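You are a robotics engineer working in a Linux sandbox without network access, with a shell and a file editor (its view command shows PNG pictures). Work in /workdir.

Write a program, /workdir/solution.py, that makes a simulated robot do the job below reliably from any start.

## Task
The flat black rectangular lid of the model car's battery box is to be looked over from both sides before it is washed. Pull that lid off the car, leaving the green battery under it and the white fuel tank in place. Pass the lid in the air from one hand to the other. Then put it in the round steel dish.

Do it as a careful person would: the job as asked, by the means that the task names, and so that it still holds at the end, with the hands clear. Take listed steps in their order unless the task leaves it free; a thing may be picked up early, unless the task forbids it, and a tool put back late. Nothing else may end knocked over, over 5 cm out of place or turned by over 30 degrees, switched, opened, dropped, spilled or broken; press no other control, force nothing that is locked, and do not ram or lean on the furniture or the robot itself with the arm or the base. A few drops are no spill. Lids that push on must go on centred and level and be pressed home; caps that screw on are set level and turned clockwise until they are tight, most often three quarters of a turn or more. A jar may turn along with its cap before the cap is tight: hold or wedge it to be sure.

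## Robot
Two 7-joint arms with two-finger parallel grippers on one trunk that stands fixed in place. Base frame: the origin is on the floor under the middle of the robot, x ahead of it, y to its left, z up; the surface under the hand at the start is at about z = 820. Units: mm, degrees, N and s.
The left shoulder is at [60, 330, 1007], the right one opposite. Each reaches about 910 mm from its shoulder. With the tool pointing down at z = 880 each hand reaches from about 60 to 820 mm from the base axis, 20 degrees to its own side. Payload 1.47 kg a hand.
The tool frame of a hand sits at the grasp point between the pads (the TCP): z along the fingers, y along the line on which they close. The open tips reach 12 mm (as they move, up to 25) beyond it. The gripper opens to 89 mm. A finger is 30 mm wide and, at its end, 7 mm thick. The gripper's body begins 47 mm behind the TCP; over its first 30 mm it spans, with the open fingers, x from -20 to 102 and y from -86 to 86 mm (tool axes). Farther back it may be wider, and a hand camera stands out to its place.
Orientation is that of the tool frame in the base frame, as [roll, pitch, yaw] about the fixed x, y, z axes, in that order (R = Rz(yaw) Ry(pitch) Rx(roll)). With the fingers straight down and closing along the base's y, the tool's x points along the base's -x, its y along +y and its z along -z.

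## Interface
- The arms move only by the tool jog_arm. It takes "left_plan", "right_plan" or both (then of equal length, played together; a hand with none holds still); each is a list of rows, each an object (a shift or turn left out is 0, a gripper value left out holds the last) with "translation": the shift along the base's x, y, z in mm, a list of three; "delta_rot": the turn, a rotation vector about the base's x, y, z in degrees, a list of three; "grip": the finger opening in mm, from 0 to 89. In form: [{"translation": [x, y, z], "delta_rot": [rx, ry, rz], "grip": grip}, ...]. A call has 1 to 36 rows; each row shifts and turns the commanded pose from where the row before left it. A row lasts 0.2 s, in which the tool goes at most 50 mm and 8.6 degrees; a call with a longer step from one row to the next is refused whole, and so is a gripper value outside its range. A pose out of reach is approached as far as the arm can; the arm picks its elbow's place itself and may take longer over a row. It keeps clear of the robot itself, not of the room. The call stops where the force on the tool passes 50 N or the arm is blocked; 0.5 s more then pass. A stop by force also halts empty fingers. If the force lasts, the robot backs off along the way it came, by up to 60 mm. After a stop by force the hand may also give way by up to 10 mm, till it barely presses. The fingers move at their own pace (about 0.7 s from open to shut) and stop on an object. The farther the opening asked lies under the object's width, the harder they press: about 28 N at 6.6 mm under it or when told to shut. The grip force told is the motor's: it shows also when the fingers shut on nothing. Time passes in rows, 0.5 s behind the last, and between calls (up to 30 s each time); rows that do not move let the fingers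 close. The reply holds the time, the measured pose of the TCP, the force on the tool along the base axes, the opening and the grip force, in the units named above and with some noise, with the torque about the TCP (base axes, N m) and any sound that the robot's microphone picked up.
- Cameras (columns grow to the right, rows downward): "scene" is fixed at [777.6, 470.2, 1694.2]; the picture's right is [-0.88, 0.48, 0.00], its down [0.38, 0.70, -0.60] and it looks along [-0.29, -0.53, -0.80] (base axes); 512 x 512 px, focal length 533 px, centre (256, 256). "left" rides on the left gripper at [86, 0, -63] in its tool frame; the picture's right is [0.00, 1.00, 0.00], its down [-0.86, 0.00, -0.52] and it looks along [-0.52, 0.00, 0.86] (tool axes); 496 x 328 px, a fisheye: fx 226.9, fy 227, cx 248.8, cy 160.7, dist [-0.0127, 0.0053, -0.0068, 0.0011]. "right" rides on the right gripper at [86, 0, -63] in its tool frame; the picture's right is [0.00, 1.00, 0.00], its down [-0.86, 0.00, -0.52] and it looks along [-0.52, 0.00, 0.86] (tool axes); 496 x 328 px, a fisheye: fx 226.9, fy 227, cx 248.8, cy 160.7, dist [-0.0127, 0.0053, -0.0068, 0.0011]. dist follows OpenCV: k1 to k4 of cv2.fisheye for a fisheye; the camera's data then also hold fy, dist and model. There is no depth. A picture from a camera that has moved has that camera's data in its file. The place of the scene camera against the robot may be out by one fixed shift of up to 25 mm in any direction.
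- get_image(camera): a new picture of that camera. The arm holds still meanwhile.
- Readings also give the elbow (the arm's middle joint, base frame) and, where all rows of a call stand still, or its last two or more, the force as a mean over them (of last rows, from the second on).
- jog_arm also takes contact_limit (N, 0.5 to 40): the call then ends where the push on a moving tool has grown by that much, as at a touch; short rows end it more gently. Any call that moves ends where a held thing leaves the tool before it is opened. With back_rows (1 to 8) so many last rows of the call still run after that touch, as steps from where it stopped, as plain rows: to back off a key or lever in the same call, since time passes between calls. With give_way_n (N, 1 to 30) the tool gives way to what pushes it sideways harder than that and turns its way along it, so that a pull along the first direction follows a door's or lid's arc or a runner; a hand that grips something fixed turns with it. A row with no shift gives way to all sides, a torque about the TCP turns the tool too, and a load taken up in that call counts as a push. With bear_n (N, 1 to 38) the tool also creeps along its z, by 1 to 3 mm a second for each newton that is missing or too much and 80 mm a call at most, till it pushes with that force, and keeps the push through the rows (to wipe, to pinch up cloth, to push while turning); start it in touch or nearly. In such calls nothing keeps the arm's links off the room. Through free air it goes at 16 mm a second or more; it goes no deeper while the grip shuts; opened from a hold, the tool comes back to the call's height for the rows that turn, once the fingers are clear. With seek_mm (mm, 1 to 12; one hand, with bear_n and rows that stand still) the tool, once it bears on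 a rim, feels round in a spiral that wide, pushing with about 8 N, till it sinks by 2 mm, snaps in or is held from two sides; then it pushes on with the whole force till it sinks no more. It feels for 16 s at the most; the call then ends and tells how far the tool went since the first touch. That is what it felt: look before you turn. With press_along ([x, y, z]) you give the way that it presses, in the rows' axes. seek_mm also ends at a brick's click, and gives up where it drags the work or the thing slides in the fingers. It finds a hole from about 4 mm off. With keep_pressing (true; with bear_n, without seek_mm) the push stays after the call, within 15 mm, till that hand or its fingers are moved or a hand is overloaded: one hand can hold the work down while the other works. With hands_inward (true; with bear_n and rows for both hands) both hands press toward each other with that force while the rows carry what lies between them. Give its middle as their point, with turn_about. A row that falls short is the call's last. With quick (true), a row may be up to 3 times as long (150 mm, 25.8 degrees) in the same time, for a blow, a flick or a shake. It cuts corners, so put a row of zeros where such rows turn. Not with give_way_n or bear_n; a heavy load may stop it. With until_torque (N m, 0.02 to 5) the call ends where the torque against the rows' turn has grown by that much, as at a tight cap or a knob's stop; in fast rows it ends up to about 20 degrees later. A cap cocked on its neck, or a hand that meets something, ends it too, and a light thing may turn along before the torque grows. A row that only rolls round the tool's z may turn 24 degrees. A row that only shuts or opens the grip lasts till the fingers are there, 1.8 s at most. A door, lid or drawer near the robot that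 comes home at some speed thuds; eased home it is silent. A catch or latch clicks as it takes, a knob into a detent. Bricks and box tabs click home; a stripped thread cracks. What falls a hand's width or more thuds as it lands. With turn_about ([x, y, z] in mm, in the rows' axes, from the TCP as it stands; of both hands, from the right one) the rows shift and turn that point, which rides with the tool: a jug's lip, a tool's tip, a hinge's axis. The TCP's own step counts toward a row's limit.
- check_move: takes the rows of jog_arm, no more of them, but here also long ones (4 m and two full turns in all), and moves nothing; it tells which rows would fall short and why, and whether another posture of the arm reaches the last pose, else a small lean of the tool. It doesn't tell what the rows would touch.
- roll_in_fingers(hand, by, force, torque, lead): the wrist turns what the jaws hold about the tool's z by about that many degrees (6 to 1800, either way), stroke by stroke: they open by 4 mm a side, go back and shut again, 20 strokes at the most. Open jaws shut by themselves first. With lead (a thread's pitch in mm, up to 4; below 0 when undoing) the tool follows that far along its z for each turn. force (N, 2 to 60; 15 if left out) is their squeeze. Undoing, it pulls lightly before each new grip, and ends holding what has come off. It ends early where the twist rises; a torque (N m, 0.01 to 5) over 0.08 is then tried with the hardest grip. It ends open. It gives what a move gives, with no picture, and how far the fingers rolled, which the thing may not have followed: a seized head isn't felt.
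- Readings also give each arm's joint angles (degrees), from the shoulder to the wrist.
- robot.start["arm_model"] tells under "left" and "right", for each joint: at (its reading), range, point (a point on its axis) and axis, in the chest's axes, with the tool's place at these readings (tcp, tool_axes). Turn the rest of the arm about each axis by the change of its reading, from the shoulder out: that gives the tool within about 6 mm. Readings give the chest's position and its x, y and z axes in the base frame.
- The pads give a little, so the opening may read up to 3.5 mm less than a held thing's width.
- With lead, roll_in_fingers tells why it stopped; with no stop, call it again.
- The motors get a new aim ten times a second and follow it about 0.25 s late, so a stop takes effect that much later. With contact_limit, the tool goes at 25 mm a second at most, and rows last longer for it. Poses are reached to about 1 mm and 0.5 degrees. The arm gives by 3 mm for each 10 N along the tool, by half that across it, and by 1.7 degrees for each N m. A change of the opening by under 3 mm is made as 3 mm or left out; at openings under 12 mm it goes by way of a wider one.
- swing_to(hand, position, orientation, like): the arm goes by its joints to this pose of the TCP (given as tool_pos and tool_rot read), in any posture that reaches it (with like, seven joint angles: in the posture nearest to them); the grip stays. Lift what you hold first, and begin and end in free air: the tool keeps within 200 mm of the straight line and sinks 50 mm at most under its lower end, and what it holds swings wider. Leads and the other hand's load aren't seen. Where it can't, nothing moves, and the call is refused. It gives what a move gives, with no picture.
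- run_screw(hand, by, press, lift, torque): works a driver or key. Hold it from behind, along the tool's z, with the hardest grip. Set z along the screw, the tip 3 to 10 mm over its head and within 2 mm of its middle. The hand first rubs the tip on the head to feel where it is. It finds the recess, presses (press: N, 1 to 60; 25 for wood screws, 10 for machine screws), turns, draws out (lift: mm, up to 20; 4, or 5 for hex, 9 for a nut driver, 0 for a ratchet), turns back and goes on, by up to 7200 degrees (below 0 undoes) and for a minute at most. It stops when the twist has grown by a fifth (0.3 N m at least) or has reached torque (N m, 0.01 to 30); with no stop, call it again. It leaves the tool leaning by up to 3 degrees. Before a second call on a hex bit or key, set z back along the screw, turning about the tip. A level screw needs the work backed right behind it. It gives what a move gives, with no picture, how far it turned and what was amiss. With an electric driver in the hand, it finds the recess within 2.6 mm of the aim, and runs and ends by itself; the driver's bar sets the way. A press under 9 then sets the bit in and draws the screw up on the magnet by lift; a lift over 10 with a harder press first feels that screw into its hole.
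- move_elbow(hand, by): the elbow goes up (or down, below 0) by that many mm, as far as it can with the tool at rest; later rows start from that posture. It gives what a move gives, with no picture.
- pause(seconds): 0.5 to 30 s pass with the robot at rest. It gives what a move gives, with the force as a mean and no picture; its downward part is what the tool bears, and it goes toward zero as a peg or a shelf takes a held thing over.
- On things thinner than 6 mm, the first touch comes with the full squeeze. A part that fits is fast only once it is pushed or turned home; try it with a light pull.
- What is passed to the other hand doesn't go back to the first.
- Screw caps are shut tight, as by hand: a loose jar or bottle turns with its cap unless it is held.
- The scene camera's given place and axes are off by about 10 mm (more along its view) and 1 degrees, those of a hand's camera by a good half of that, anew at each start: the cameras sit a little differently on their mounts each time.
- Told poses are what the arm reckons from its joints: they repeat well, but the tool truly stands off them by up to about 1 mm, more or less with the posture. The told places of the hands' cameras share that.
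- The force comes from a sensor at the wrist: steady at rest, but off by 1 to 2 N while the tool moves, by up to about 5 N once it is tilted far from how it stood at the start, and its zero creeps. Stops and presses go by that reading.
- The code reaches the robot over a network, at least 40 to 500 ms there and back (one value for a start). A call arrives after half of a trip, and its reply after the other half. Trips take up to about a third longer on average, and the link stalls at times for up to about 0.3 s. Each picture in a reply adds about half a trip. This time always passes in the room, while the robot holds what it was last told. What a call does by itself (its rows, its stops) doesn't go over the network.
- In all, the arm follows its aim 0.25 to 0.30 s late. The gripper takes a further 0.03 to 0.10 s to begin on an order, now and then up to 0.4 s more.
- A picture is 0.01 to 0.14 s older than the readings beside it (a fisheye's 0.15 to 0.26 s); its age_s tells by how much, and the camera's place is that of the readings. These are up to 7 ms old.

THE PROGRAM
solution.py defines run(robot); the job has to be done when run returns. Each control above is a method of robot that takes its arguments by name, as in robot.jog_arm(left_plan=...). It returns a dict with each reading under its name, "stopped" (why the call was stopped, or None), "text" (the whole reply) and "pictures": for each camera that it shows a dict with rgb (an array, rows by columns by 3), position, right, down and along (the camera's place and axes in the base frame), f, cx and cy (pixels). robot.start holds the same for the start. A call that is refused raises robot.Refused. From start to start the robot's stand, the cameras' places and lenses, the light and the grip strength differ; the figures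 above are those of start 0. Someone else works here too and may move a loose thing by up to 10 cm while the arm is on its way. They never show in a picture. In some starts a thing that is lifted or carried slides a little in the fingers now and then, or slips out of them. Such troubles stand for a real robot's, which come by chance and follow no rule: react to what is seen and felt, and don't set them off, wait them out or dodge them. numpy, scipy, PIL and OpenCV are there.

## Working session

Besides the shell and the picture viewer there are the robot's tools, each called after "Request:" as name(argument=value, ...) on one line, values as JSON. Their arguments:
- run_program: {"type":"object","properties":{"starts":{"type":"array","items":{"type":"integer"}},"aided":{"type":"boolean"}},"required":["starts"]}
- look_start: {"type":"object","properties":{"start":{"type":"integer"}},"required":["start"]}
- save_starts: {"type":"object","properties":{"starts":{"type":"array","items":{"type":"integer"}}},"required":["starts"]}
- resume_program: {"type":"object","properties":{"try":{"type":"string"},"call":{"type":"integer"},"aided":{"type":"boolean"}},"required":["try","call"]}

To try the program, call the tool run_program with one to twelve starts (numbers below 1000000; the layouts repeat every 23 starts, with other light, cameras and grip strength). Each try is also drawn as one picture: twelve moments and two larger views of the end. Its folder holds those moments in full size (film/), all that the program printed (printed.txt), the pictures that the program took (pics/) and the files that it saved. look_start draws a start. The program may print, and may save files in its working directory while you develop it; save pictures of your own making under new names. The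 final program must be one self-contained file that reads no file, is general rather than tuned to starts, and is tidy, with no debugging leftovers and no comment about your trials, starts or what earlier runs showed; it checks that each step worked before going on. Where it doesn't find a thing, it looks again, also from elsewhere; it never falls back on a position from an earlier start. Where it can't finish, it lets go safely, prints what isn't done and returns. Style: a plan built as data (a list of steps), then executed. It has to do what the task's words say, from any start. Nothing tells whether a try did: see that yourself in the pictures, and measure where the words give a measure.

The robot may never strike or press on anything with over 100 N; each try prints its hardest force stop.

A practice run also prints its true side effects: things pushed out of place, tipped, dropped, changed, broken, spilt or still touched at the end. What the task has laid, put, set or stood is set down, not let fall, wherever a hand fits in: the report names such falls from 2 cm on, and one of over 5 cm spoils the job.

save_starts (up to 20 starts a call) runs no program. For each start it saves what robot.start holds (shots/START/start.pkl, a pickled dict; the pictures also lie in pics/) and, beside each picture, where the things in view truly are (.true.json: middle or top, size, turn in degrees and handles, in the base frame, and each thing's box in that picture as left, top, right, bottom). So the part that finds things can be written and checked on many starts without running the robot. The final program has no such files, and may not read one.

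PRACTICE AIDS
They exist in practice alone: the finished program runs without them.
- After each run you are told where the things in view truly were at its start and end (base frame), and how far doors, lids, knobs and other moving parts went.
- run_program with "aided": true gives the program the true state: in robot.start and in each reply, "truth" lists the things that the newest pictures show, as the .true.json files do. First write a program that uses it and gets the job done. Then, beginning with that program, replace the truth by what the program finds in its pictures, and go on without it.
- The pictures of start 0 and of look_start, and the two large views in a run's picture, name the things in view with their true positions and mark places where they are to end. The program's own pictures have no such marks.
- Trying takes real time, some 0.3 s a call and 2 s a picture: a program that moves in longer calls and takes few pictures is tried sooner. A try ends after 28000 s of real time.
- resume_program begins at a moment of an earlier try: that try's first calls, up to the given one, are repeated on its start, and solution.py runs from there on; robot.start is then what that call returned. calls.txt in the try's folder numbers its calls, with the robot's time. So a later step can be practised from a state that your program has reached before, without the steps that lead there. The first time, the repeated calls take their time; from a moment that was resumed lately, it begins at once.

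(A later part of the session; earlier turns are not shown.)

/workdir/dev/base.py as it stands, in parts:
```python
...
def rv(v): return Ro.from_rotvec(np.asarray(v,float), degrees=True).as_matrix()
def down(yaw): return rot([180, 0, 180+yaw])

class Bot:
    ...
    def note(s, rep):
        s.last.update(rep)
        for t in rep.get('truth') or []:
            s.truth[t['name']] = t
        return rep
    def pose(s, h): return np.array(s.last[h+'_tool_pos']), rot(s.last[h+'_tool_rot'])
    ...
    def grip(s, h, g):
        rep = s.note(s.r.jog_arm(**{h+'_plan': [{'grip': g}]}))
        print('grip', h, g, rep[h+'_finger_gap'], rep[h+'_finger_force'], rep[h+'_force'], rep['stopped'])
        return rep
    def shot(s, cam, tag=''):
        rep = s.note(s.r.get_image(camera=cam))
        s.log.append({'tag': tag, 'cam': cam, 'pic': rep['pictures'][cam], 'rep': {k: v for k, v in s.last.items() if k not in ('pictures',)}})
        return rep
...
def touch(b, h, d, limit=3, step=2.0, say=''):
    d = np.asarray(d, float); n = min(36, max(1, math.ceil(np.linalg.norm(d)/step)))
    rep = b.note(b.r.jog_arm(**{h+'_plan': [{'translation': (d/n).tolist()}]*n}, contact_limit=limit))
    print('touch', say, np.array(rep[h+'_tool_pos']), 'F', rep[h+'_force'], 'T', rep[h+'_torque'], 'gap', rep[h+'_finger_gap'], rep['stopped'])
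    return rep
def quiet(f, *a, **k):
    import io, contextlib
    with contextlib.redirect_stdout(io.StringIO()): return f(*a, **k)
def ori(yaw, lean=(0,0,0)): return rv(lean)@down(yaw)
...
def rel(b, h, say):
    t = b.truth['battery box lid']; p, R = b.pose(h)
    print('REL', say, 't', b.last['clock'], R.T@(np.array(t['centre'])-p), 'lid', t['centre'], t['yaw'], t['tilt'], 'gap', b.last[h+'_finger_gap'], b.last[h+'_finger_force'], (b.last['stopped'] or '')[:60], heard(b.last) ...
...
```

Request:
run_program(starts=[7,10], aided=true)

```text
start 7: the program ran to its end; ended at 44 s after 30 calls; force stops 0; side effects: none; picture: runs/011_start7/film.png
truly, at the start (base frame, mm): model car middle [741.0, 128.0, 880.0], turned -57.0 degrees; battery box lid middle [717.0, 110.0, 860.0], turned -57.0 degrees; steel parts dish middle [500.0, 0.0, 832.0], turned -90.0 degrees; front foam wheel middle [616.0, 173.0, 850.0], turned -57.0 degrees; front left steering knuckle middle [624.0, 178.0, 850.0], turned to -0.0 degrees (shut -18.0, open 18.0)
truly, at the end (base frame, mm): model car middle [742.0, 126.0, 880.0], turned -57.0 degrees; battery box lid middle [424.0, 140.0, 827.0], turned -57.0 degrees; steel parts dish middle [500.0, 0.0, 832.0], turned -90.0 degrees; wheel nut middle [609.0, 166.0, 850.0], turned -57.0 degrees; front foam wheel middle [617.0, 171.0, 850.0], turned -57.0 degrees; front left steering knuckle middle [625.0, 176.0, 850.0], turned to 0.0 degrees (shut -18.0, open 18.0); front left suspension arm middle [653.0, 187.0, 841.0], turned to -0.0 degrees (shut 0.0, open 4.0); exhaust coupler middle [655.0, 115.0, 833.0], turned -90.0 degrees; front left tie rod middle [671.0, 167.0, 849.0], turned to -0.0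 degrees (shut -20.0, open 20.0); front belt pulley middle [672.0, 135.0, 842.0], turned to 5.9 degrees (shut 0.0, open 360.0); exhaust coupler middle [667.0, 100.0, 833.0], turned -90.0 degrees; pinion gear middle [654.0, 39.0, 824.0], turned -90.0 degrees; clutch nut middle [669.0, 54.0, 830.0], turned -80.0 degrees; exhaust coupler middle [681.0, 83.0, 833.0], turned -90.0 degrees; clutch shoe middle [669.0, 22.0, 822.0], turned -54.0 degrees; clutch shoe middle [667.0, -4.0, 822.0], turned -51.0 degrees
truly, parts that move: front left steering knuckle turns from -18 (shut) to 18 (open) degrees: -0 at the start, -0 to -0 on the way, 0 at the end; tank lid turns from 0 (shut) to 85 (open) degrees: -0 at the start, -0 to -0 on the way, -0 at the end; front belt pulley turns from 0 (shut) to 360 (open) degrees: 1.4 at the start, 1.4 to 6 on the way, 5.9 at the end; front left tie rod turns from -20 (shut) to 20 (open) degrees: 0 at the start, 0 to 0 on the way, -0 at the end; front left suspension arm turns from 0 (shut) to 4 (open) degrees: -0 at the start, -0 to -0 on the way, -0 at the end; front right tie rod turns from -20 (shut) to 20 (open) degrees: 0 at the start, 0 to 0 on the way, -0 at the end; rear belt pulley turns from 0 (shut) to 360 (open) degrees: 7.7 at the start, 7.7 to 7.7 on the way, 7.7 at the end; receiver switch slides from 0 (shut) to 6 (open) mm: 0 at the start, 0 to 0 on the way, 0 at the end

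start 10: the program ran to its end; ended at 41 s after 30 calls; force stops 0; side effects: battery lid is still touched; picture: runs/011_start10/film.png
truly, at the start (base frame, mm): model car middle [741.0, 128.0, 880.0], turned -57.0 degrees; battery box lid middle [717.0, 110.0, 860.0], turned -57.0 degrees; steel parts dish middle [500.0, 0.0, 832.0], turned -90.0 degrees; front foam wheel middle [616.0, 173.0, 850.0], turned -57.0 degrees; front left suspension arm middle [652.0, 189.0, 841.0], turned to -0.0 degrees (shut 0.0, open 4.0); front left tie rod middle [670.0, 168.0, 849.0], turned to 0.0 degrees (shut -20.0, open 20.0); front belt pulley middle [671.0, 137.0, 842.0], turned to 1.4 degrees (shut 0.0, open 360.0); exhaust coupler middle [655.0, 115.0, 833.0], turned -90.0 degrees; exhaust coupler middle [667.0, 100.0, 833.0], turned -90.0 degrees; exhaust coupler middle [681.0, 83.0, 833.0], turned -90.0 degrees; pinion gear middle [654.0, 39.0, 824.0], turned -90.0 degrees; clutch nut middle [669.0, 54.0, 830.0], turned -80.0 degrees; front right suspension arm middle [725.0, 236.0, 841.0], turned to -0.0 degrees (shut 0.0, open 4.0); tank lid middle [751.0, 145.0, 877.0], turned to -0.0 degrees (shut 0.0, open 85.0); front right tie rod middle [738.0, 213.0, 849.0], turned to 0.0 degrees (shut -20.0, open 20.0); front right steering knuckle middle [743.0, 256.0, 850.0], turned to -0.0 degrees (shut -18.0, open 18.0)
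truly, at the end (base frame, mm): model car middle [743.0, 126.0, 880.0], turned -57.0 degrees; battery box lid middle [401.0, 140.0, 928.0], turned -57.0 degrees; steel parts dish middle [500.0, 0.0, 832.0], turned -90.0 degrees; wheel nut middle [609.0, 166.0, 850.0], turned -57.0 degrees; front foam wheel middle [617.0, 171.0, 850.0], turned -57.0 degrees; front left axle middle [617.0, 171.0, 850.0], turned to -4.7 degrees (shut 0.0, open 360.0); front left steering knuckle middle [625.0, 176.0, 850.0], turned to -0.0 degrees (shut -18.0, open 18.0); front left suspension arm middle [653.0, 187.0, 841.0], turned to -0.0 degrees (shut 0.0, open 4.0); exhaust coupler middle [655.0, 115.0, 833.0], turned -90.0 degrees; front left tie rod middle [671.0, 166.0, 849.0], turned to 0.0 degrees (shut -20.0, open 20.0); front belt pulley middle [672.0, 135.0, 842.0], turned to 6.4 degrees (shut 0.0, open 360.0); exhaust coupler middle [667.0, 100.0, 833.0], turned -90.0 degrees; pinion gear middle [654.0, 39.0, 824.0], turned -90.0 degrees; clutch nut middle [669.0, 54.0, 830.0], turned -80.0 degrees; exhaust coupler middle [681.0, 83.0, 833.0], turned -90.0 degrees; clutch shoe middle [669.0, 22.0, 822.0], turned -54.0 degrees
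truly, parts that move: front left suspension arm turns from 0 (shut) to 4 (open) degrees: -0 at the start, -0 to -0 on the way, -0 at the end; front left tie rod turns from -20 (shut) to 20 (open) degrees: 0 at the start, 0 to 0 on the way, 0 at the end; front belt pulley turns from 0 (shut) to 360 (open) degrees: 1.4 at the start, 1.4 to 6.5 on the way, 6.4 at the end; front right suspension arm turns from 0 (shut) to 4 (open) degrees: -0 at the start, -0 to -0 on the way, -0 at the end; tank lid turns from 0 (shut) to 85 (open) degrees: -0 at the start, -0 to -0 on the way, -0 at the end; front right tie rod turns from -20 (shut) to 20 (open) degrees: 0 at the start, 0 to 0 on the way, 0 at the end; front right steering knuckle turns from -18 (shut) to 18 (open) degrees: -0 at the start, -0 to -0 on the way, -0 at the end; front left steering knuckle turns from -18 (shut) to 18 (open) degrees: -0 at the start, -0 to -0 on the way, -0 at the end
```

```bash
cd /workdir; for s in 7 10; do echo == $s; cut -c1-170 runs/011_start$s/out.txt; done
```

```text
== 7
touch nub [701.5 118.3 885.8] F [0.0, 0.0, 0.2] T [0.0, 0.0, 0.0] gap 19.6 stopped in row 13 (left hand): the force on the tool changed by as much as was asked; the comma
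grip left 0 5.6 26.9 [0.0, 0.2, -0.3] None
REL gripped t 12.1 [ -9.35 -16.18  25.54] lid [718.0, 110.0, 860.0] -57.0 0 gap 5.6 26.9  []
REL pulled t 13.6 [ -9.11 -15.9   25.47] lid [718.0, 110.0, 867.0] -57.0 1 gap 5.6 27.1  ['heard: pop']
REL shifted t 15.8 [ -9.   -15.92  25.47] lid [703.0, 101.0, 867.0] -57.0 1 gap 5.6 26.7  []
touch rest [687.  109.2 887.7] F [0.0, -0.1, 1.1] T [0.02, -0.02, 0.01] gap 5.6 stopped in row 8 (left hand): the force on the tool changed by as much as was asked; the c
REL rest t 18.0 [ -8.88 -15.52  25.77] lid [703.0, 101.0, 862.0] -57.0 2 gap 5.6 26.9 stopped in row 8 (left hand): the force on the tool changed  []
grip left 16 16.0 0.1 [0.0, -0.1, 1.3] None
REL open t 18.9 [ -9.93 -19.38  26.22] lid [706.0, 98.0, 862.0] -57.0 3 gap 16.0 0.1  []
REL rested t 20.5 [-10.12 -20.21  62.75] lid [706.0, 98.0, 862.0] -57.0 5 gap 16.0 0.1  []
touch side [706.1  98.4 881.2] F [-0.2, -0.2, 0.1] T [0.03, -0.03, 0.0] gap 38.1 stopped in row 18 (left hand): the force on the tool changed by as much as was asked; the
grip left 0 28.3 28.2 [0.2, -0.3, 0.3] None
REL regripped t 30.5 [ 0.26  0.35 19.4 ] lid [706.0, 98.0, 862.0] -56.0 4 gap 28.3 28.2  []
REL up t 31.5 [-0.13  0.36 19.2 ] lid [706.0, 98.0, 881.0] -57.0 4 gap 28.3 28.4  []
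REL up t 32.5 [ 0.34 -0.62 18.9 ] lid [706.0, 98.0, 900.0] -57.0 4 gap 28.3 27.6  []
REL up t 33.5 [-0.2  -0.11 19.2 ] lid [706.0, 99.0, 919.0] -57.0 4 gap 28.3 27.9  []
REL off car t 34.5 [ 0.09 -0.65 19.2 ] lid [673.0, 78.0, 919.0] -57.0 4 gap 28.3 27.9  []
REL off car t 35.5 [-0.16 -0.82 18.9 ] lid [639.0, 56.0, 920.0] -57.0 3 gap 28.3 28.0  []
REL off car t 36.5 [-0.52 -0.34 19.1 ] lid [605.0, 34.0, 919.0] -57.0 4 gap 28.3 28.0  []
REL carry t 38.6 [-0.08  0.2  18.9 ] lid [500.0, 139.0, 931.0] -57.0 4 gap 28.3 27.8  []
REL carry t 40.5 [ 12.06 -20.56 124.14] lid [424.0, 140.0, 827.0] -57.0 0 gap 0.0 22.4 stopped in row 5 (left hand): the held thing left the tool;  []
REL carry t 42.1 [ 96.97  34.47 123.58] lid [424.0, 140.0, 827.0] -57.0 0 gap 0.0 23.0  []
REL carry t 43.7 [ 12.69 -19.95 122.17] lid [424.0, 140.0, 827.0] -57.0 0 gap 0.0 22.5  []
REL end t 43.7 [ 12.69 -19.95 122.17] lid [424.0, 140.0, 827.0] -57.0 0 gap 0.0 22.5  []
== 10
touch nub [701.7 117.4 886.6] F [0.2, -0.4, 0.7] T [0.08, 0.04, 0.01] gap 20.3 stopped in row 13 (left hand): the force on the tool changed by as much as was asked; the c
grip left 0 5.6 26.5 [0.0, -0.1, 0.0] None
REL gripped t 10.8 [ -9.64 -15.02  26.69] lid [718.0, 110.0, 860.0] -57.0 0 gap 5.6 26.5  []
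REL pulled t 12.2 [ -8.77 -14.95  26.51] lid [717.0, 110.0, 867.0] -57.0 1 gap 5.6 26.9  ['heard: pop']
REL shifted t 13.6 [ -9.68 -14.71  26.78] lid [703.0, 101.0, 867.0] -57.0 0 gap 5.6 26.6  []
touch rest [687.4 107.6 888.8] F [-0.1, -0.3, 0.0] T [0.03, -0.02, -0.01] gap 5.6 stopped in row 8 (left hand): the force on the tool changed by as much as was asked; the
REL rest t 15.7 [ -8.96 -15.07  25.68] lid [703.0, 100.0, 863.0] -57.0 2 gap 5.6 27.4 stopped in row 8 (left hand): the force on the tool changed  []
grip left 16 16.0 0.1 [0.2, -0.2, 1.0] None
REL open t 16.7 [ -9.46 -17.79  27.06] lid [705.0, 98.0, 862.0] -56.0 3 gap 16.0 0.1  []
REL rested t 18.3 [-11.16 -19.55  63.6 ] lid [706.0, 98.0, 862.0] -56.0 5 gap 16.0 0.1  []
touch side [707.3  97.7 882.7] F [0.0, -0.2, 0.3] T [0.02, -0.01, 0.0] gap 38.0 stopped in row 19 (left hand): the force on the tool changed by as much as was asked; the 
grip left 0 28.4 27.9 [-0.1, 0.1, 0.0] None
REL regripped t 28.9 [-0.35  0.02 20.7 ] lid [707.0, 98.0, 862.0] -57.0 4 gap 28.4 27.9  []
REL up t 30.0 [ 0.26 -0.18 20.9 ] lid [707.0, 98.0, 881.0] -57.0 4 gap 28.4 27.8  []
REL up t 31.0 [-0.1  -0.61 19.9 ] lid [707.0, 98.0, 901.0] -57.0 4 gap 28.4 28.0  []
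REL up t 32.0 [-0.09 -0.71 20.  ] lid [707.0, 99.0, 919.0] -56.0 4 gap 28.4 27.9  []
REL off car t 33.0 [ 0.08 -0.34 19.9 ] lid [673.0, 77.0, 919.0] -57.0 4 gap 28.4 27.9  []
REL off car t 34.0 [ 0.17  0.04 20.2 ] lid [640.0, 55.0, 919.0] -57.0 4 gap 28.4 27.6  []
REL off car t 35.1 [-0.48 -0.69 20.2 ] lid [606.0, 34.0, 919.0] -57.0 4 gap 28.4 28.2  []
REL carry t 37.1 [ 0.07 -0.07 20.6 ] lid [500.0, 139.0, 929.0] -57.0 4 gap 28.4 27.8  []
REL carry t 38.5 [ 0.08  0.16 20.  ] lid [400.0, 140.0, 930.0] -56.0 4 gap 28.4 27.9  []
REL carry t 39.9 [ 0.09 -0.41 22.1 ] lid [400.0, 240.0, 928.0] -57.0 2 gap 28.4 27.7  []
REL carry t 41.3 [ 0.15 -0.59 22.5 ] lid [401.0, 140.0, 928.0] -57.0 3 gap 28.4 28.0  []
REL end t 41.3 [ 0.15 -0.59 22.5 ] lid [401.0, 140.0, 928.0] -57.0 3 gap 28.4 28.0  []
```

```bash
cd /workdir
cat > dev/ex9.py <<'E'
SH = {'left': np.array([60,330,1007.]), 'right': np.array([60,-330,1007.])}
def lean_for(h, p):
    r = np.array(p)-SH[h]; r[2] = 0; r /= np.linalg.norm(r); ax = np.cross(r, [0,0,1.])
    for a in range(0, 40, 2):
        z = rv(ax*a)@[0,0,-1.]
        if np.linalg.norm(p-247*z-76*rv(ax*a)@r-SH[h]) < 632: break
    return ax*a
def go(b, h, p, yaw, lean=None, step=40, grip=None):
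    p = np.array(p, float); lean = lean_for(h, p) if lean is None else np.array(lean, float)
    y0, l0 = b.st[h]; p0, R0 = b.pose(h)
    n = max(1, math.ceil(np.linalg.norm(p-p0)/step), math.ceil((abs(yaw-y0)+np.linalg.norm(lean-l0))/8))
    rows = []
    for i in range(1, n+1):
        R = ori(y0+(yaw-y0)*i/n, l0+(lean-l0)*i/n)
        rows.append({'translation': ((p-p0)/n).tolist(), 'delta_rot': Ro.from_matrix(R@R0.T).as_rotvec(degrees=True).tolist()}); R0 = R
        if grip is not None: rows[-1]['grip'] = grip
    while rows:
        rep = b.note(b.r.jog_arm(**{h+'_plan': rows[:36]})); rows = rows[36:]
    b.st[h] = (yaw, lean)
    q, Q = b.pose(h)
    print('go', h, p, yaw, lean, 'err', q-p, '%.1f' % np.degrees(Ro.from_matrix(R@Q.T).magnitude()), rep['stopped'], rep[h+'_joint angles'])
def job(b):
    h = 'left'; b.st = {'left': (0, np.zeros(3)), 'right': (0, np.zeros(3))}
    rng = np.random.default_rng(int(b.last['left_tool_pos'][2]*10))
    go(b, 'right', [330,-200,1100], -60)
    lid = b.truth['battery box lid']; c = np.array(lid['centre']); c[2] = 861.5
    a = np.radians(lid['yaw']); u = -np.array([np.cos(a), np.sin(a), 0]); v = np.array([-np.sin(a), np.cos(a), 0])
    go(b, h, c+[0,0,120]+np.r_[rng.uniform(-30,30,2),0], 123+rng.uniform(-8,8)); b.shot(h, 'high')
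    c = np.array(b.truth['battery box lid']['centre']); c[2] = 861.5
    go(b, h, c-9*v+[0,0,62], 123); b.shot(h, 'low123')
    go(b, h, c-9*v+[0,0,62], 303); b.shot(h, 'low303')
    ev = rng.uniform(-2.5, 2.5); print('ev', ev)
    n = c+16*u+(-9+ev)*v
    go(b, h, n+[0,0,45], 303, [0,0,0], grip=17)
    go(b, h, n+[0,0,34], 303, [0,0,0])
    touch(b, h, [0,0,-15], step=1.0, say='nub')
    b.grip(h, 0); rel(b, h, 'gripped')
    p0 = b.pose(h)[0]; R = down(303)
    quiet(b.move, h, p0+[0,0,7], R, step=2); rel(b, h, 'pulled')
    quiet(b.move, h, p0-17*v+[0,0,7], R, step=5); rel(b, h, 'shifted')
    touch(b, h, [0,0,-10], limit=2, step=1.0, say='rest'); rel(b, h, 'rest')
    b.grip(h, 14); rel(b, h, 'open')
    quiet(b.move, h, p0-17*v+[0,0,20], R)
    quiet(b.move, h, p0-8*v+3*u+[0,0,20], R, grip=38); b.shot(h, 'rested'); rel(b, h, 'rested')
    touch(b, h, [0,0,-27], step=1.0, say='side')
    b.grip(h, 0); b.shot(h, 'regripped'); rel(b, h, 'regripped')
    go(b, h, b.pose(h)[0]+[0,0,20], 303, [0,0,0], step=10)
    k = rng.uniform(0, 1); p = b.pose(h)[0]
    if k < .3: q = p-rng.uniform(0,110)*v
    else:
        go(b, h, p-130*v, 303, [0,0,0]); q = np.array([rng.uniform(380,520), rng.uniform(-50,170), rng.uniform(900,960)])
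    go(b, h, q, 303 if k < .3 else rng.uniform(270,300), [0,0,0] if k < .6 else [-20,0,0]); rel(b, h, 'before drop')
    b.grip(h, 89); rel(b, h, 'dropped')
    go(b, h, [q[0], q[1], 980], 270); b.shot(h, 'find'); rel(b, h, 'find')
    t = b.truth['battery box lid']; c = np.array(t['centre']); y = t['yaw'] % 180+140
    y = y-180 if y > 320 else y
    z = max(c[2]+65, 900 if c[0] < 540 else 925)
    go(b, h, [c[0], c[1], z], y); b.shot(h, 'near1')
    go(b, h, [c[0], c[1], z], y-180 if y > 160 else y+180); b.shot(h, 'near2')
    go(b, h, [330, 300, 1050], 150)
    d = np.array(b.truth['steel parts dish']['centre'])
    go(b, 'right', d+[0,-30,100], -90, [45,0,0], grip=28); b.shot('right', 'dish')
    b.shot('scene', 'end')
E
cat dev/base.py dev/ex9.py > solution.py
```

```text
(no output)
```

Request:
run_program(starts=[14,15,16,17,18,23,26,29], aided=true)

```text
start 14: the program ran to its end; ended at 71 s after 35 calls; force stops 0; side effects: battery lid was dropped, not set down; battery box lid was let fall 8 cm into its place; picture: runs/012_start14/film.png
truly, at the start (base frame, mm): model car middle [741.0, 128.0, 880.0], turned -57.0 degrees; battery box lid middle [717.0, 110.0, 860.0], turned -57.0 degrees; steel parts dish middle [500.0, 0.0, 832.0], turned -90.0 degrees; front foam wheel middle [616.0, 173.0, 850.0], turned -57.0 degrees; clutch shoe middle [667.0, -4.0, 822.0], turned -51.0 degrees; nitro engine middle [702.0, -187.0, 865.0], turned -110.0 degrees; clutch shoe middle [669.0, 22.0, 822.0], turned -54.0 degrees; front left suspension arm middle [652.0, 189.0, 841.0], turned to -0.0 degrees (shut 0.0, open 4.0); clutch nut middle [669.0, 54.0, 830.0], turned -80.0 degrees
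truly, at the end (base frame, mm): model car middle [742.0, 127.0, 880.0], turned -57.0 degrees; battery box lid middle [469.0, 89.0, 827.0], turned -80.0 degrees; steel parts dish middle [500.0, 0.0, 832.0], turned -90.0 degrees; pinion gear middle [654.0, 39.0, 824.0], turned -90.0 degrees; clutch shoe middle [667.0, -4.0, 822.0], turned -51.0 degrees; clutch shoe middle [669.0, 22.0, 822.0], turned -54.0 degrees; clutch nut middle [669.0, 54.0, 830.0], turned -80.0 degrees; cup washer middle [683.0, 1.0, 821.0], turned -90.0 degrees; clutch screw middle [692.0, -8.0, 822.0], turned -28.0 degrees; thrust ring middle [692.0, -16.0, 821.0], turned -90.0 degrees; exhaust coupler middle [667.0, 100.0, 833.0], turned -90.0 degrees; exhaust coupler middle [655.0, 115.0, 833.0], turned -90.0 degrees; exhaust coupler middle [681.0, 83.0, 833.0], turned -90.0 degrees; flywheel middle [695.0, 46.0, 826.0], turned -54.0 degrees; wheel nut middle [608.0, 167.0, 850.0], turned -57.0 degrees; clutch bell middle [722.0, 8.0, 833.0], turned -90.0 degrees
truly, parts that move: front left suspension arm turns from 0 (shut) to 4 (open) degrees: -0 at the start, -0 to -0 on the way, -0 at the end; tank lid turns from 0 (shut) to 85 (open) degrees: -0 at the start, -0 to -0 on the way, -0 at the end; front belt pulley turns from 0 (shut) to 360 (open) degrees: 1.4 at the start, 1.3 to 2.2 on the way, 1.8 at the end; front left tie rod turns from -20 (shut) to 20 (open) degrees: 0 at the start, 0 to 0.1 on the way, 0.1 at the end; brake lever turns from 0 (shut) to 25 (open) degrees: -0 at the start, -0 to -0 on the way, -0 at the end; rear belt pulley turns from 0 (shut) to 360 (open) degrees: 1.9 at the start, 1.9 to 1.9 on the way, 1.9 at the end; spur gear turns from 0 (shut) to 360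 (open) degrees: 1.9 at the start, 1.9 to 1.9 on the way, 1.9 at the end; front right tie rod turns from -20 (shut) to 20 (open) degrees: 0 at the start, 0 to 0 on the way, 0 at the end

start 15: the program ran to its end; ended at 59 s after 35 calls; force stops 0; side effects: battery lid was dropped, not set down; battery box lid was let fall 11 cm into its place; picture: runs/012_start15/film.png
truly, at the start (base frame, mm): model car middle [741.0, 78.0, 880.0], turned -57.0 degrees; battery box lid middle [717.0, 60.0, 860.0], turned -57.0 degrees; steel parts dish middle [500.0, -50.0, 832.0], turned -90.0 degrees; front foam wheel middle [616.0, 123.0, 850.0], turned -57.0 degrees
truly, at the end (base frame, mm): model car middle [742.0, 77.0, 880.0], turned -57.0 degrees; battery box lid middle [513.0, 60.0, 827.0], turned 29.0 degrees; steel parts dish middle [500.0, -50.0, 832.0], turned -90.0 degrees; pinion gear middle [654.0, -11.0, 824.0], turned -90.0 degrees; clutch shoe middle [667.0, -54.0, 822.0], turned -51.0 degrees; clutch shoe middle [669.0, -28.0, 822.0], turned -54.0 degrees; clutch nut middle [669.0, 4.0, 830.0], turned -80.0 degrees; cup washer middle [683.0, -49.0, 821.0], turned -90.0 degrees; clutch screw middle [692.0, -58.0, 822.0], turned -28.0 degrees; thrust ring middle [692.0, -66.0, 821.0], turned -90.0 degrees; exhaust coupler middle [667.0, 50.0, 833.0], turned -90.0 degrees; exhaust coupler middle [655.0, 65.0, 833.0], turned -90.0 degrees; exhaust coupler middle [681.0, 33.0, 833.0], turned -90.0 degrees; flywheel middle [695.0, -4.0, 826.0], turned -54.0 degrees; wheel nut middle [608.0, 117.0, 850.0], turned -57.0 degrees; clutch bell middle [722.0, -42.0, 833.0], turned -90.0 degrees
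truly, parts that move: tank lid turns from 0 (shut) to 85 (open) degrees: -0 at the start, -0 to -0 on the way, -0 at the end; brake lever turns from 0 (shut) to 25 (open) degrees: -0 at the start, -0 to -0 on the way, -0 at the end; front belt pulley turns from 0 (shut) to 360 (open) degrees: 1.4 at the start, 1.4 to 2.2 on the way, 2 at the end; rear belt pulley turns from 0 (shut) to 360 (open) degrees: 1.9 at the start, 1.9 to 1.9 on the way, 1.9 at the end; spur gear turns from 0 (shut) to 360 (open) degrees: 1.9 at the start, 1.9 to 1.9 on the way, 1.9 at the end; front left tie rod turns from -20 (shut) to 20 (open) degrees: 0 at the start, 0 to 0.1 on the way, 0.1 at the end; front right tie rod turns from -20 (shut) to 20 (open) degrees: 0 at the start, 0 to 0 on the way, 0 at the end; front left suspension arm turns from 0 (shut) to 4 (open) degrees: -0 at the start, -0 to -0 on the way, -0 at the end

start 16: the program ran to its end; ended at 68 s after 34 calls; force stops 0; side effects: battery lid was dropped, not set down; battery box lid was let fall 5 cm into its place; picture: runs/012_start16/film.png
truly, at the start (base frame, mm): model car middle [741.0, 128.0, 880.0], turned -57.0 degrees; battery box lid middle [717.0, 110.0, 860.0], turned -57.0 degrees; steel parts dish middle [500.0, 0.0, 832.0], turned -90.0 degrees
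truly, at the end (base frame, mm): model car middle [742.0, 127.0, 880.0], turned -57.0 degrees; battery box lid middle [626.0, 50.0, 827.0], turned -64.0 degrees; steel parts dish middle [500.0, 0.0, 832.0], turned -90.0 degrees; pinion gear middle [654.0, 39.0, 824.0], turned -90.0 degrees; clutch shoe middle [667.0, -4.0, 822.0], turned -51.0 degrees; clutch shoe middle [669.0, 22.0, 822.0], turned -54.0 degrees; clutch nut middle [669.0, 54.0, 830.0], turned -80.0 degrees; cup washer middle [683.0, 1.0, 821.0], turned -90.0 degrees; clutch screw middle [692.0, -8.0, 822.0], turned -28.0 degrees; thrust ring middle [692.0, -16.0, 821.0], turned -90.0 degrees; exhaust coupler middle [667.0, 100.0, 833.0], turned -90.0 degrees; exhaust coupler middle [655.0, 115.0, 833.0], turned -90.0 degrees; exhaust coupler middle [681.0, 83.0, 833.0], turned -90.0 degrees; flywheel middle [695.0, 46.0, 826.0], turned -54.0 degrees; wheel nut middle [609.0, 167.0, 850.0], turned -57.0 degrees; front foam wheel middle [617.0, 172.0, 850.0], turned -57.0 degrees
truly, parts that move: tank lid turns from 0 (shut) to 85 (open) degrees: -0 at the start, -0 to -0 on the way, -0 at the end; brake lever turns from 0 (shut) to 25 (open) degrees: -0 at the start, -0 to -0 on the way, -0 at the end; front belt pulley turns from 0 (shut) to 360 (open) degrees: 1.4 at the start, 1.4 to 4.5 on the way, 2.9 at the end; rear belt pulley turns from 0 (shut) to 360 (open) degrees: 1.9 at the start, 1.9 to 1.9 on the way, 1.9 at the end; front left tie rod turns from -20 (shut) to 20 (open) degrees: 0 at the start, 0 to 0.1 on the way, 0.1 at the end; spur gear turns from 0 (shut) to 360 (open) degrees: 1.9 at the start, 1.9 to 1.9 on the way, 1.9 at the end; front right tie rod turns from -20 (shut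) to 20 (open) degrees: 0 at the start, 0 to 0 on the way, 0 at the end; front left suspension arm turns from 0 (shut) to 4 (open) degrees: -0 at the start, -0 to -0 on the way, -0 at the end

start 17: the program ran to its end; ended at 55 s after 34 calls; force stops 0; side effects: battery lid was dropped, not set down; battery box lid was let fall 5 cm into its place; picture: runs/012_start17/film.png
truly, at the start (base frame, mm): model car middle [741.0, 78.0, 880.0], turned -57.0 degrees; battery box lid middle [717.0, 60.0, 860.0], turned -57.0 degrees; steel parts dish middle [500.0, -50.0, 832.0], turned -90.0 degrees; front foam wheel middle [616.0, 123.0, 850.0], turned -57.0 degrees; front left steering knuckle middle [624.0, 128.0, 850.0], turned to -0.0 degrees (shut -18.0, open 18.0); front left suspension arm middle [652.0, 139.0, 841.0], turned to -0.0 degrees (shut 0.0, open 4.0); front left tie rod middle [670.0, 118.0, 849.0], turned to 0.0 degrees (shut -20.0, open 20.0); exhaust coupler middle [655.0, 65.0, 833.0], turned -90.0 degrees; front belt pulley middle [671.0, 87.0, 842.0], turned to 1.4 degrees (shut 0.0, open 360.0); exhaust coupler middle [667.0, 50.0, 833.0], turned -90.0 degrees; pinion gear middle [654.0, -11.0, 824.0], turned -90.0 degrees; clutch shoe middle [667.0, -54.0, 822.0], turned -51.0 degrees; clutch shoe middle [669.0, -28.0, 822.0], turned -54.0 degrees
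truly, at the end (base frame, mm): model car middle [742.0, 77.0, 880.0], turned -57.0 degrees; battery box lid middle [626.0, 3.0, 827.0], turned -81.0 degrees; steel parts dish middle [500.0, -50.0, 832.0], turned -90.0 degrees; pinion gear middle [654.0, -11.0, 824.0], turned -90.0 degrees; clutch shoe middle [667.0, -54.0, 822.0], turned -51.0 degrees; clutch shoe middle [669.0, -28.0, 822.0], turned -54.0 degrees; clutch nut middle [669.0, 4.0, 830.0], turned -80.0 degrees; cup washer middle [683.0, -49.0, 821.0], turned -90.0 degrees; clutch screw middle [692.0, -58.0, 822.0], turned -28.0 degrees; thrust ring middle [692.0, -66.0, 821.0], turned -90.0 degrees; exhaust coupler middle [667.0, 50.0, 833.0], turned -90.0 degrees; exhaust coupler middle [655.0, 65.0, 833.0], turned -90.0 degrees; exhaust coupler middle [681.0, 33.0, 833.0], turned -90.0 degrees; flywheel middle [695.0, -4.0, 826.0], turned -54.0 degrees; wheel nut middle [608.0, 117.0, 850.0], turned -57.0 degrees; clutch bell middle [722.0, -42.0, 833.0], turned -90.0 degrees
truly, parts that move: front left steering knuckle turns from -18 (shut) to 18 (open) degrees: -0 at the start, -0.1 to -0 on the way, -0.1 at the end; front left suspension arm turns from 0 (shut) to 4 (open) degrees: -0 at the start, -0 to -0 on the way, -0 at the end; front left tie rod turns from -20 (shut) to 20 (open) degrees: 0 at the start, 0 to 0.1 on the way, 0.1 at the end; front belt pulley turns from 0 (shut) to 360 (open) degrees: 1.4 at the start, 1.2 to 2.4 on the way, 2.1 at the end; tank lid turns from 0 (shut) to 85 (open) degrees: -0 at the start, -0 to -0 on the way, -0 at the end; front right tie rod turns from -20 (shut) to 20 (open) degrees: 0 at the start, 0 to 0 on the way, 0 at the end; brake lever turns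 from 0 (shut) to 25 (open) degrees: -0 at the start, -0 to -0 on the way, -0 at the end; rear belt pulley turns from 0 (shut) to 360 (open) degrees: 1.9 at the start, 1.9 to 1.9 on the way, 1.9 at the end

start 18: the program ran to its end; ended at 63 s after 35 calls; force stops 0; side effects: battery lid was dropped, not set down; battery box lid was let fall 9 cm into its place; picture: runs/012_start18/film.png
truly, at the start (base frame, mm): model car middle [741.0, 128.0, 880.0], turned -57.0 degrees; battery box lid middle [717.0, 110.0, 860.0], turned -57.0 degrees; steel parts dish middle [500.0, 0.0, 832.0], turned -90.0 degrees; front foam wheel middle [616.0, 173.0, 850.0], turned -57.0 degrees; front left steering knuckle middle [624.0, 178.0, 850.0], turned to -0.0 degrees (shut -18.0, open 18.0); front left suspension arm middle [652.0, 189.0, 841.0], turned to -0.0 degrees (shut 0.0, open 4.0); front left tie rod middle [670.0, 168.0, 849.0], turned to 0.0 degrees (shut -20.0, open 20.0); exhaust coupler middle [655.0, 115.0, 833.0], turned -90.0 degrees; front belt pulley middle [671.0, 137.0, 842.0], turned to 1.4 degrees (shut 0.0, open 360.0); exhaust coupler middle [667.0, 100.0, 833.0], turned -90.0 degrees; pinion gear middle [654.0, 39.0, 824.0], turned -90.0 degrees; exhaust coupler middle [681.0, 83.0, 833.0], turned -90.0 degrees
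truly, at the end (base frame, mm): model car middle [742.0, 127.0, 880.0], turned -57.0 degrees; battery box lid middle [391.0, -68.0, 827.0], turned -74.0 degrees; steel parts dish middle [500.0, 0.0, 832.0], turned -90.0 degrees; pinion gear middle [654.0, 39.0, 824.0], turned -90.0 degrees; clutch shoe middle [667.0, -4.0, 822.0], turned -51.0 degrees; clutch shoe middle [669.0, 22.0, 822.0], turned -54.0 degrees; clutch nut middle [669.0, 54.0, 830.0], turned -80.0 degrees; cup washer middle [683.0, 1.0, 821.0], turned -90.0 degrees; clutch screw middle [692.0, -8.0, 822.0], turned -28.0 degrees; thrust ring middle [692.0, -16.0, 821.0], turned -90.0 degrees; exhaust coupler middle [667.0, 100.0, 833.0], turned -90.0 degrees; exhaust coupler middle [655.0, 115.0, 833.0], turned -90.0 degrees; exhaust coupler middle [681.0, 83.0, 833.0], turned -90.0 degrees; flywheel middle [695.0, 46.0, 826.0], turned -54.0 degrees; wheel nut middle [609.0, 167.0, 850.0], turned -57.0 degrees; clutch bell middle [722.0, 8.0, 833.0], turned -90.0 degrees
truly, parts that move: front left steering knuckle turns from -18 (shut) to 18 (open) degrees: -0 at the start, -0.1 to -0 on the way, -0.1 at the end; front left suspension arm turns from 0 (shut) to 4 (open) degrees: -0 at the start, -0 to -0 on the way, -0 at the end; front left tie rod turns from -20 (shut) to 20 (open) degrees: 0 at the start, 0 to 0.1 on the way, 0.1 at the end; front belt pulley turns from 0 (shut) to 360 (open) degrees: 1.4 at the start, 1.4 to 2.8 on the way, 2 at the end; tank lid turns from 0 (shut) to 85 (open) degrees: -0 at the start, -0 to -0 on the way, -0 at the end; front right tie rod turns from -20 (shut) to 20 (open) degrees: 0 at the start, 0 to 0 on the way, 0 at the end; receiver switch slides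 from 0 (shut) to 6 (open) mm: 0 at the start, 0 to 0 on the way, 0 at the end

start 23: the program ran to its end; ended at 65 s after 35 calls; force stops 0; side effects: battery lid was dropped, not set down; battery box lid was let fall 11 cm into its place; picture: runs/012_start23/film.png
truly, at the start (base frame, mm): model car middle [691.0, 78.0, 880.0], turned -57.0 degrees; battery box lid middle [667.0, 61.0, 860.0], turned -57.0 degrees; steel parts dish middle [450.0, -50.0, 832.0], turned -90.0 degrees; front foam wheel middle [566.0, 123.0, 850.0], turned -57.0 degrees; clutch shoe middle [617.0, -54.0, 822.0], turned -51.0 degrees; clutch shoe middle [619.0, -27.0, 822.0], turned -54.0 degrees; clutch nut middle [619.0, 5.0, 830.0], turned -80.0 degrees; front left suspension arm middle [602.0, 139.0, 841.0], turned to -0.0 degrees (shut 0.0, open 4.0); nitro engine middle [652.0, -237.0, 865.0], turned -110.0 degrees; exhaust coupler middle [605.0, 65.0, 833.0], turned -90.0 degrees; exhaust coupler middle [617.0, 50.0, 833.0], turned -90.0 degrees; front left tie rod middle [620.0, 118.0, 849.0], turned to 0.0 degrees (shut -20.0, open 20.0); exhaust coupler middle [631.0, 33.0, 833.0], turned -90.0 degrees; flywheel middle [645.0, -3.0, 826.0], turned -54.0 degrees; clutch bell middle [672.0, -42.0, 833.0], turned -90.0 degrees; front belt pulley middle [621.0, 87.0, 842.0], turned to 1.4 degrees (shut 0.0, open 360.0)
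truly, at the end (base frame, mm): model car middle [692.0, 78.0, 880.0], turned -57.0 degrees; battery box lid middle [415.0, 32.0, 827.0], turned -51.0 degrees; steel parts dish middle [450.0, -50.0, 832.0], turned -90.0 degrees; pinion gear middle [604.0, -11.0, 824.0], turned -90.0 degrees; clutch shoe middle [617.0, -54.0, 822.0], turned -51.0 degrees; clutch shoe middle [619.0, -27.0, 822.0], turned -54.0 degrees; clutch nut middle [619.0, 5.0, 830.0], turned -80.0 degrees; cup washer middle [633.0, -49.0, 821.0], turned -90.0 degrees; clutch screw middle [642.0, -58.0, 822.0], turned -28.0 degrees; thrust ring middle [642.0, -66.0, 821.0], turned -90.0 degrees; exhaust coupler middle [617.0, 50.0, 833.0], turned -90.0 degrees; exhaust coupler middle [605.0, 65.0, 833.0], turned -90.0 degrees; exhaust coupler middle [631.0, 33.0, 833.0], turned -90.0 degrees; flywheel middle [645.0, -3.0, 826.0], turned -54.0 degrees; wheel nut middle [559.0, 118.0, 850.0], turned -57.0 degrees; clutch bell middle [672.0, -42.0, 833.0], turned -90.0 degrees
truly, parts that move: front left suspension arm turns from 0 (shut) to 4 (open) degrees: -0 at the start, -0 to -0 on the way, -0 at the end; front left tie rod turns from -20 (shut) to 20 (open) degrees: 0 at the start, 0 to 0.1 on the way, 0.1 at the end; front belt pulley turns from 0 (shut) to 360 (open) degrees: 1.4 at the start, 1.4 to 2.2 on the way, 1.4 at the end; tank lid turns from 0 (shut) to 85 (open) degrees: -0 at the start, -0 to -0 on the way, -0 at the end; brake lever turns from 0 (shut) to 25 (open) degrees: -0 at the start, -0 to -0 on the way, -0 at the end; front right suspension arm turns from 0 (shut) to 4 (open) degrees: -0 at the start, -0 to -0 on the way, -0 at the end; receiver switch slides from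 0 (shut) to 6 (open) mm: 0 at the start, 0 to 0 on the way, 0 at the end; front right tie rod turns from -20 (shut) to 20 (open) degrees: 0 at the start, 0 to 0 on the way, 0 at the end

start 26: the program ran to its end; ended at 64 s after 35 calls; force stops 0; side effects: battery box lid was let fall 4 cm into its place; picture: runs/012_start26/film.png
truly, at the start (base frame, mm): model car middle [691.0, 78.0, 880.0], turned -57.0 degrees; battery box lid middle [667.0, 60.0, 860.0], turned -57.0 degrees; steel parts dish middle [450.0, -50.0, 832.0], turned -90.0 degrees; clutch shoe middle [617.0, -54.0, 822.0], turned -51.0 degrees; clutch shoe middle [619.0, -28.0, 822.0], turned -54.0 degrees; clutch nut middle [619.0, 4.0, 830.0], turned -80.0 degrees; front foam wheel middle [566.0, 123.0, 850.0], turned -57.0 degrees; exhaust coupler middle [605.0, 65.0, 833.0], turned -90.0 degrees; exhaust coupler middle [617.0, 50.0, 833.0], turned -90.0 degrees; exhaust coupler middle [631.0, 33.0, 833.0], turned -90.0 degrees; front left steering knuckle middle [574.0, 128.0, 850.0], turned to -0.0 degrees (shut -18.0, open 18.0); flywheel middle [645.0, -4.0, 826.0], turned -54.0 degrees; nitro engine middle [652.0, -237.0, 865.0], turned -110.0 degrees; front belt pulley middle [621.0, 87.0, 842.0], turned to 1.4 degrees (shut 0.0, open 360.0); clutch bell middle [672.0, -42.0, 833.0], turned -90.0 degrees; front left tie rod middle [620.0, 118.0, 849.0], turned to 0.0 degrees (shut -20.0, open 20.0)
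truly, at the end (base frame, mm): model car middle [692.0, 76.0, 880.0], turned -57.0 degrees; battery box lid middle [526.0, 85.0, 827.0], turned -60.0 degrees; steel parts dish middle [450.0, -50.0, 832.0], turned -90.0 degrees; pinion gear middle [604.0, -11.0, 824.0], turned -90.0 degrees; clutch shoe middle [617.0, -54.0, 822.0], turned -51.0 degrees; clutch shoe middle [619.0, -28.0, 822.0], turned -54.0 degrees; clutch nut middle [619.0, 4.0, 830.0], turned -80.0 degrees; cup washer middle [633.0, -49.0, 821.0], turned -90.0 degrees; clutch screw middle [642.0, -58.0, 822.0], turned -28.0 degrees; thrust ring middle [642.0, -66.0, 821.0], turned -90.0 degrees; exhaust coupler middle [617.0, 50.0, 833.0], turned -90.0 degrees; exhaust coupler middle [605.0, 65.0, 833.0], turned -90.0 degrees; exhaust coupler middle [631.0, 33.0, 833.0], turned -90.0 degrees; flywheel middle [645.0, -4.0, 826.0], turned -54.0 degrees; wheel nut middle [559.0, 116.0, 850.0], turned -57.0 degrees; front foam wheel middle [567.0, 121.0, 850.0], turned -57.0 degrees
truly, parts that move: front left steering knuckle turns from -18 (shut) to 18 (open) degrees: -0 at the start, -0 to -0 on the way, -0 at the end; front belt pulley turns from 0 (shut) to 360 (open) degrees: 1.4 at the start, 1.4 to 5.4 on the way, 5.2 at the end; front left tie rod turns from -20 (shut) to 20 (open) degrees: 0 at the start, 0 to 0 on the way, 0 at the end; tank lid turns from 0 (shut) to 85 (open) degrees: -0 at the start, -0 to -0 on the way, -0 at the end; brake lever turns from 0 (shut) to 25 (open) degrees: -0 at the start, -0 to -0 on the way, -0 at the end; rear belt pulley turns from 0 (shut) to 360 (open) degrees: 1.9 at the start, 1.9 to 1.9 on the way, 1.9 at the end; front right tie rod turns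 from -20 (shut) to 20 (open) degrees: 0 at the start, 0 to 0 on the way, 0 at the end; front left suspension arm turns from 0 (shut) to 4 (open) degrees: -0 at the start, -0 to -0 on the way, -0 at the end

start 29: the program ran to its end; ended at 59 s after 35 calls; force stops 0; side effects: battery lid was dropped, not set down; battery box lid was let fall 8 cm into its place; picture: runs/012_start29/film.png
truly, at the start (base frame, mm): model car middle [691.0, 78.0, 880.0], turned -57.0 degrees; battery box lid middle [667.0, 60.0, 860.0], turned -57.0 degrees; steel parts dish middle [450.0, -50.0, 832.0], turned -90.0 degrees; front foam wheel middle [566.0, 123.0, 850.0], turned -57.0 degrees; front left steering knuckle middle [574.0, 128.0, 850.0], turned to -0.0 degrees (shut -18.0, open 18.0); front left suspension arm middle [602.0, 139.0, 841.0], turned to -0.0 degrees (shut 0.0, open 4.0); clutch shoe middle [617.0, -54.0, 822.0], turned -51.0 degrees; front left tie rod middle [620.0, 118.0, 849.0], turned to 0.0 degrees (shut -20.0, open 20.0); pinion gear middle [604.0, -11.0, 824.0], turned -90.0 degrees; clutch shoe middle [619.0, -28.0, 822.0], turned -54.0 degrees; front belt pulley middle [621.0, 87.0, 842.0], turned to 1.4 degrees (shut 0.0, open 360.0); exhaust coupler middle [605.0, 65.0, 833.0], turned -90.0 degrees; clutch nut middle [619.0, 4.0, 830.0], turned -80.0 degrees; nitro engine middle [652.0, -237.0, 865.0], turned -110.0 degrees; exhaust coupler middle [617.0, 50.0, 833.0], turned -90.0 degrees; exhaust coupler middle [631.0, 33.0, 833.0], turned -90.0 degrees
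truly, at the end (base frame, mm): model car middle [692.0, 77.0, 880.0], turned -57.0 degrees; battery box lid middle [426.0, -20.0, 845.0], turned -50.0 degrees; steel parts dish middle [450.0, -50.0, 832.0], turned -90.0 degrees; pinion gear middle [604.0, -11.0, 824.0], turned -90.0 degrees; clutch shoe middle [617.0, -54.0, 822.0], turned -51.0 degrees; clutch shoe middle [619.0, -28.0, 822.0], turned -54.0 degrees; clutch nut middle [619.0, 4.0, 830.0], turned -80.0 degrees; cup washer middle [633.0, -49.0, 821.0], turned -90.0 degrees; clutch screw middle [642.0, -58.0, 822.0], turned -28.0 degrees; thrust ring middle [642.0, -66.0, 821.0], turned -90.0 degrees; exhaust coupler middle [617.0, 50.0, 833.0], turned -90.0 degrees; exhaust coupler middle [605.0, 65.0, 833.0], turned -90.0 degrees; exhaust coupler middle [631.0, 33.0, 833.0], turned -90.0 degrees; flywheel middle [645.0, -4.0, 826.0], turned -54.0 degrees; wheel nut middle [559.0, 117.0, 850.0], turned -57.0 degrees; clutch bell middle [672.0, -42.0, 833.0], turned -90.0 degrees
truly, parts that move: front left steering knuckle turns from -18 (shut) to 18 (open) degrees: -0 at the start, -0.1 to -0 on the way, -0.1 at the end; front left suspension arm turns from 0 (shut) to 4 (open) degrees: -0 at the start, -0 to -0 on the way, -0 at the end; front left tie rod turns from -20 (shut) to 20 (open) degrees: 0 at the start, 0 to 0.1 on the way, 0.1 at the end; front belt pulley turns from 0 (shut) to 360 (open) degrees: 1.4 at the start, 1.4 to 2.1 on the way, 1.9 at the end; tank lid turns from 0 (shut) to 85 (open) degrees: -0 at the start, -0 to -0 on the way, -0 at the end; rear belt pulley turns from 0 (shut) to 360 (open) degrees: 1.9 at the start, 1.9 to 1.9 on the way, 1.9 at the end; brake lever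 turns from 0 (shut) to 25 (open) degrees: -0 at the start, -0 to -0 on the way, -0 at the end; receiver switch slides from 0 (shut) to 6 (open) mm: 0 at the start, 0 to 0 on the way, 0 at the end
```

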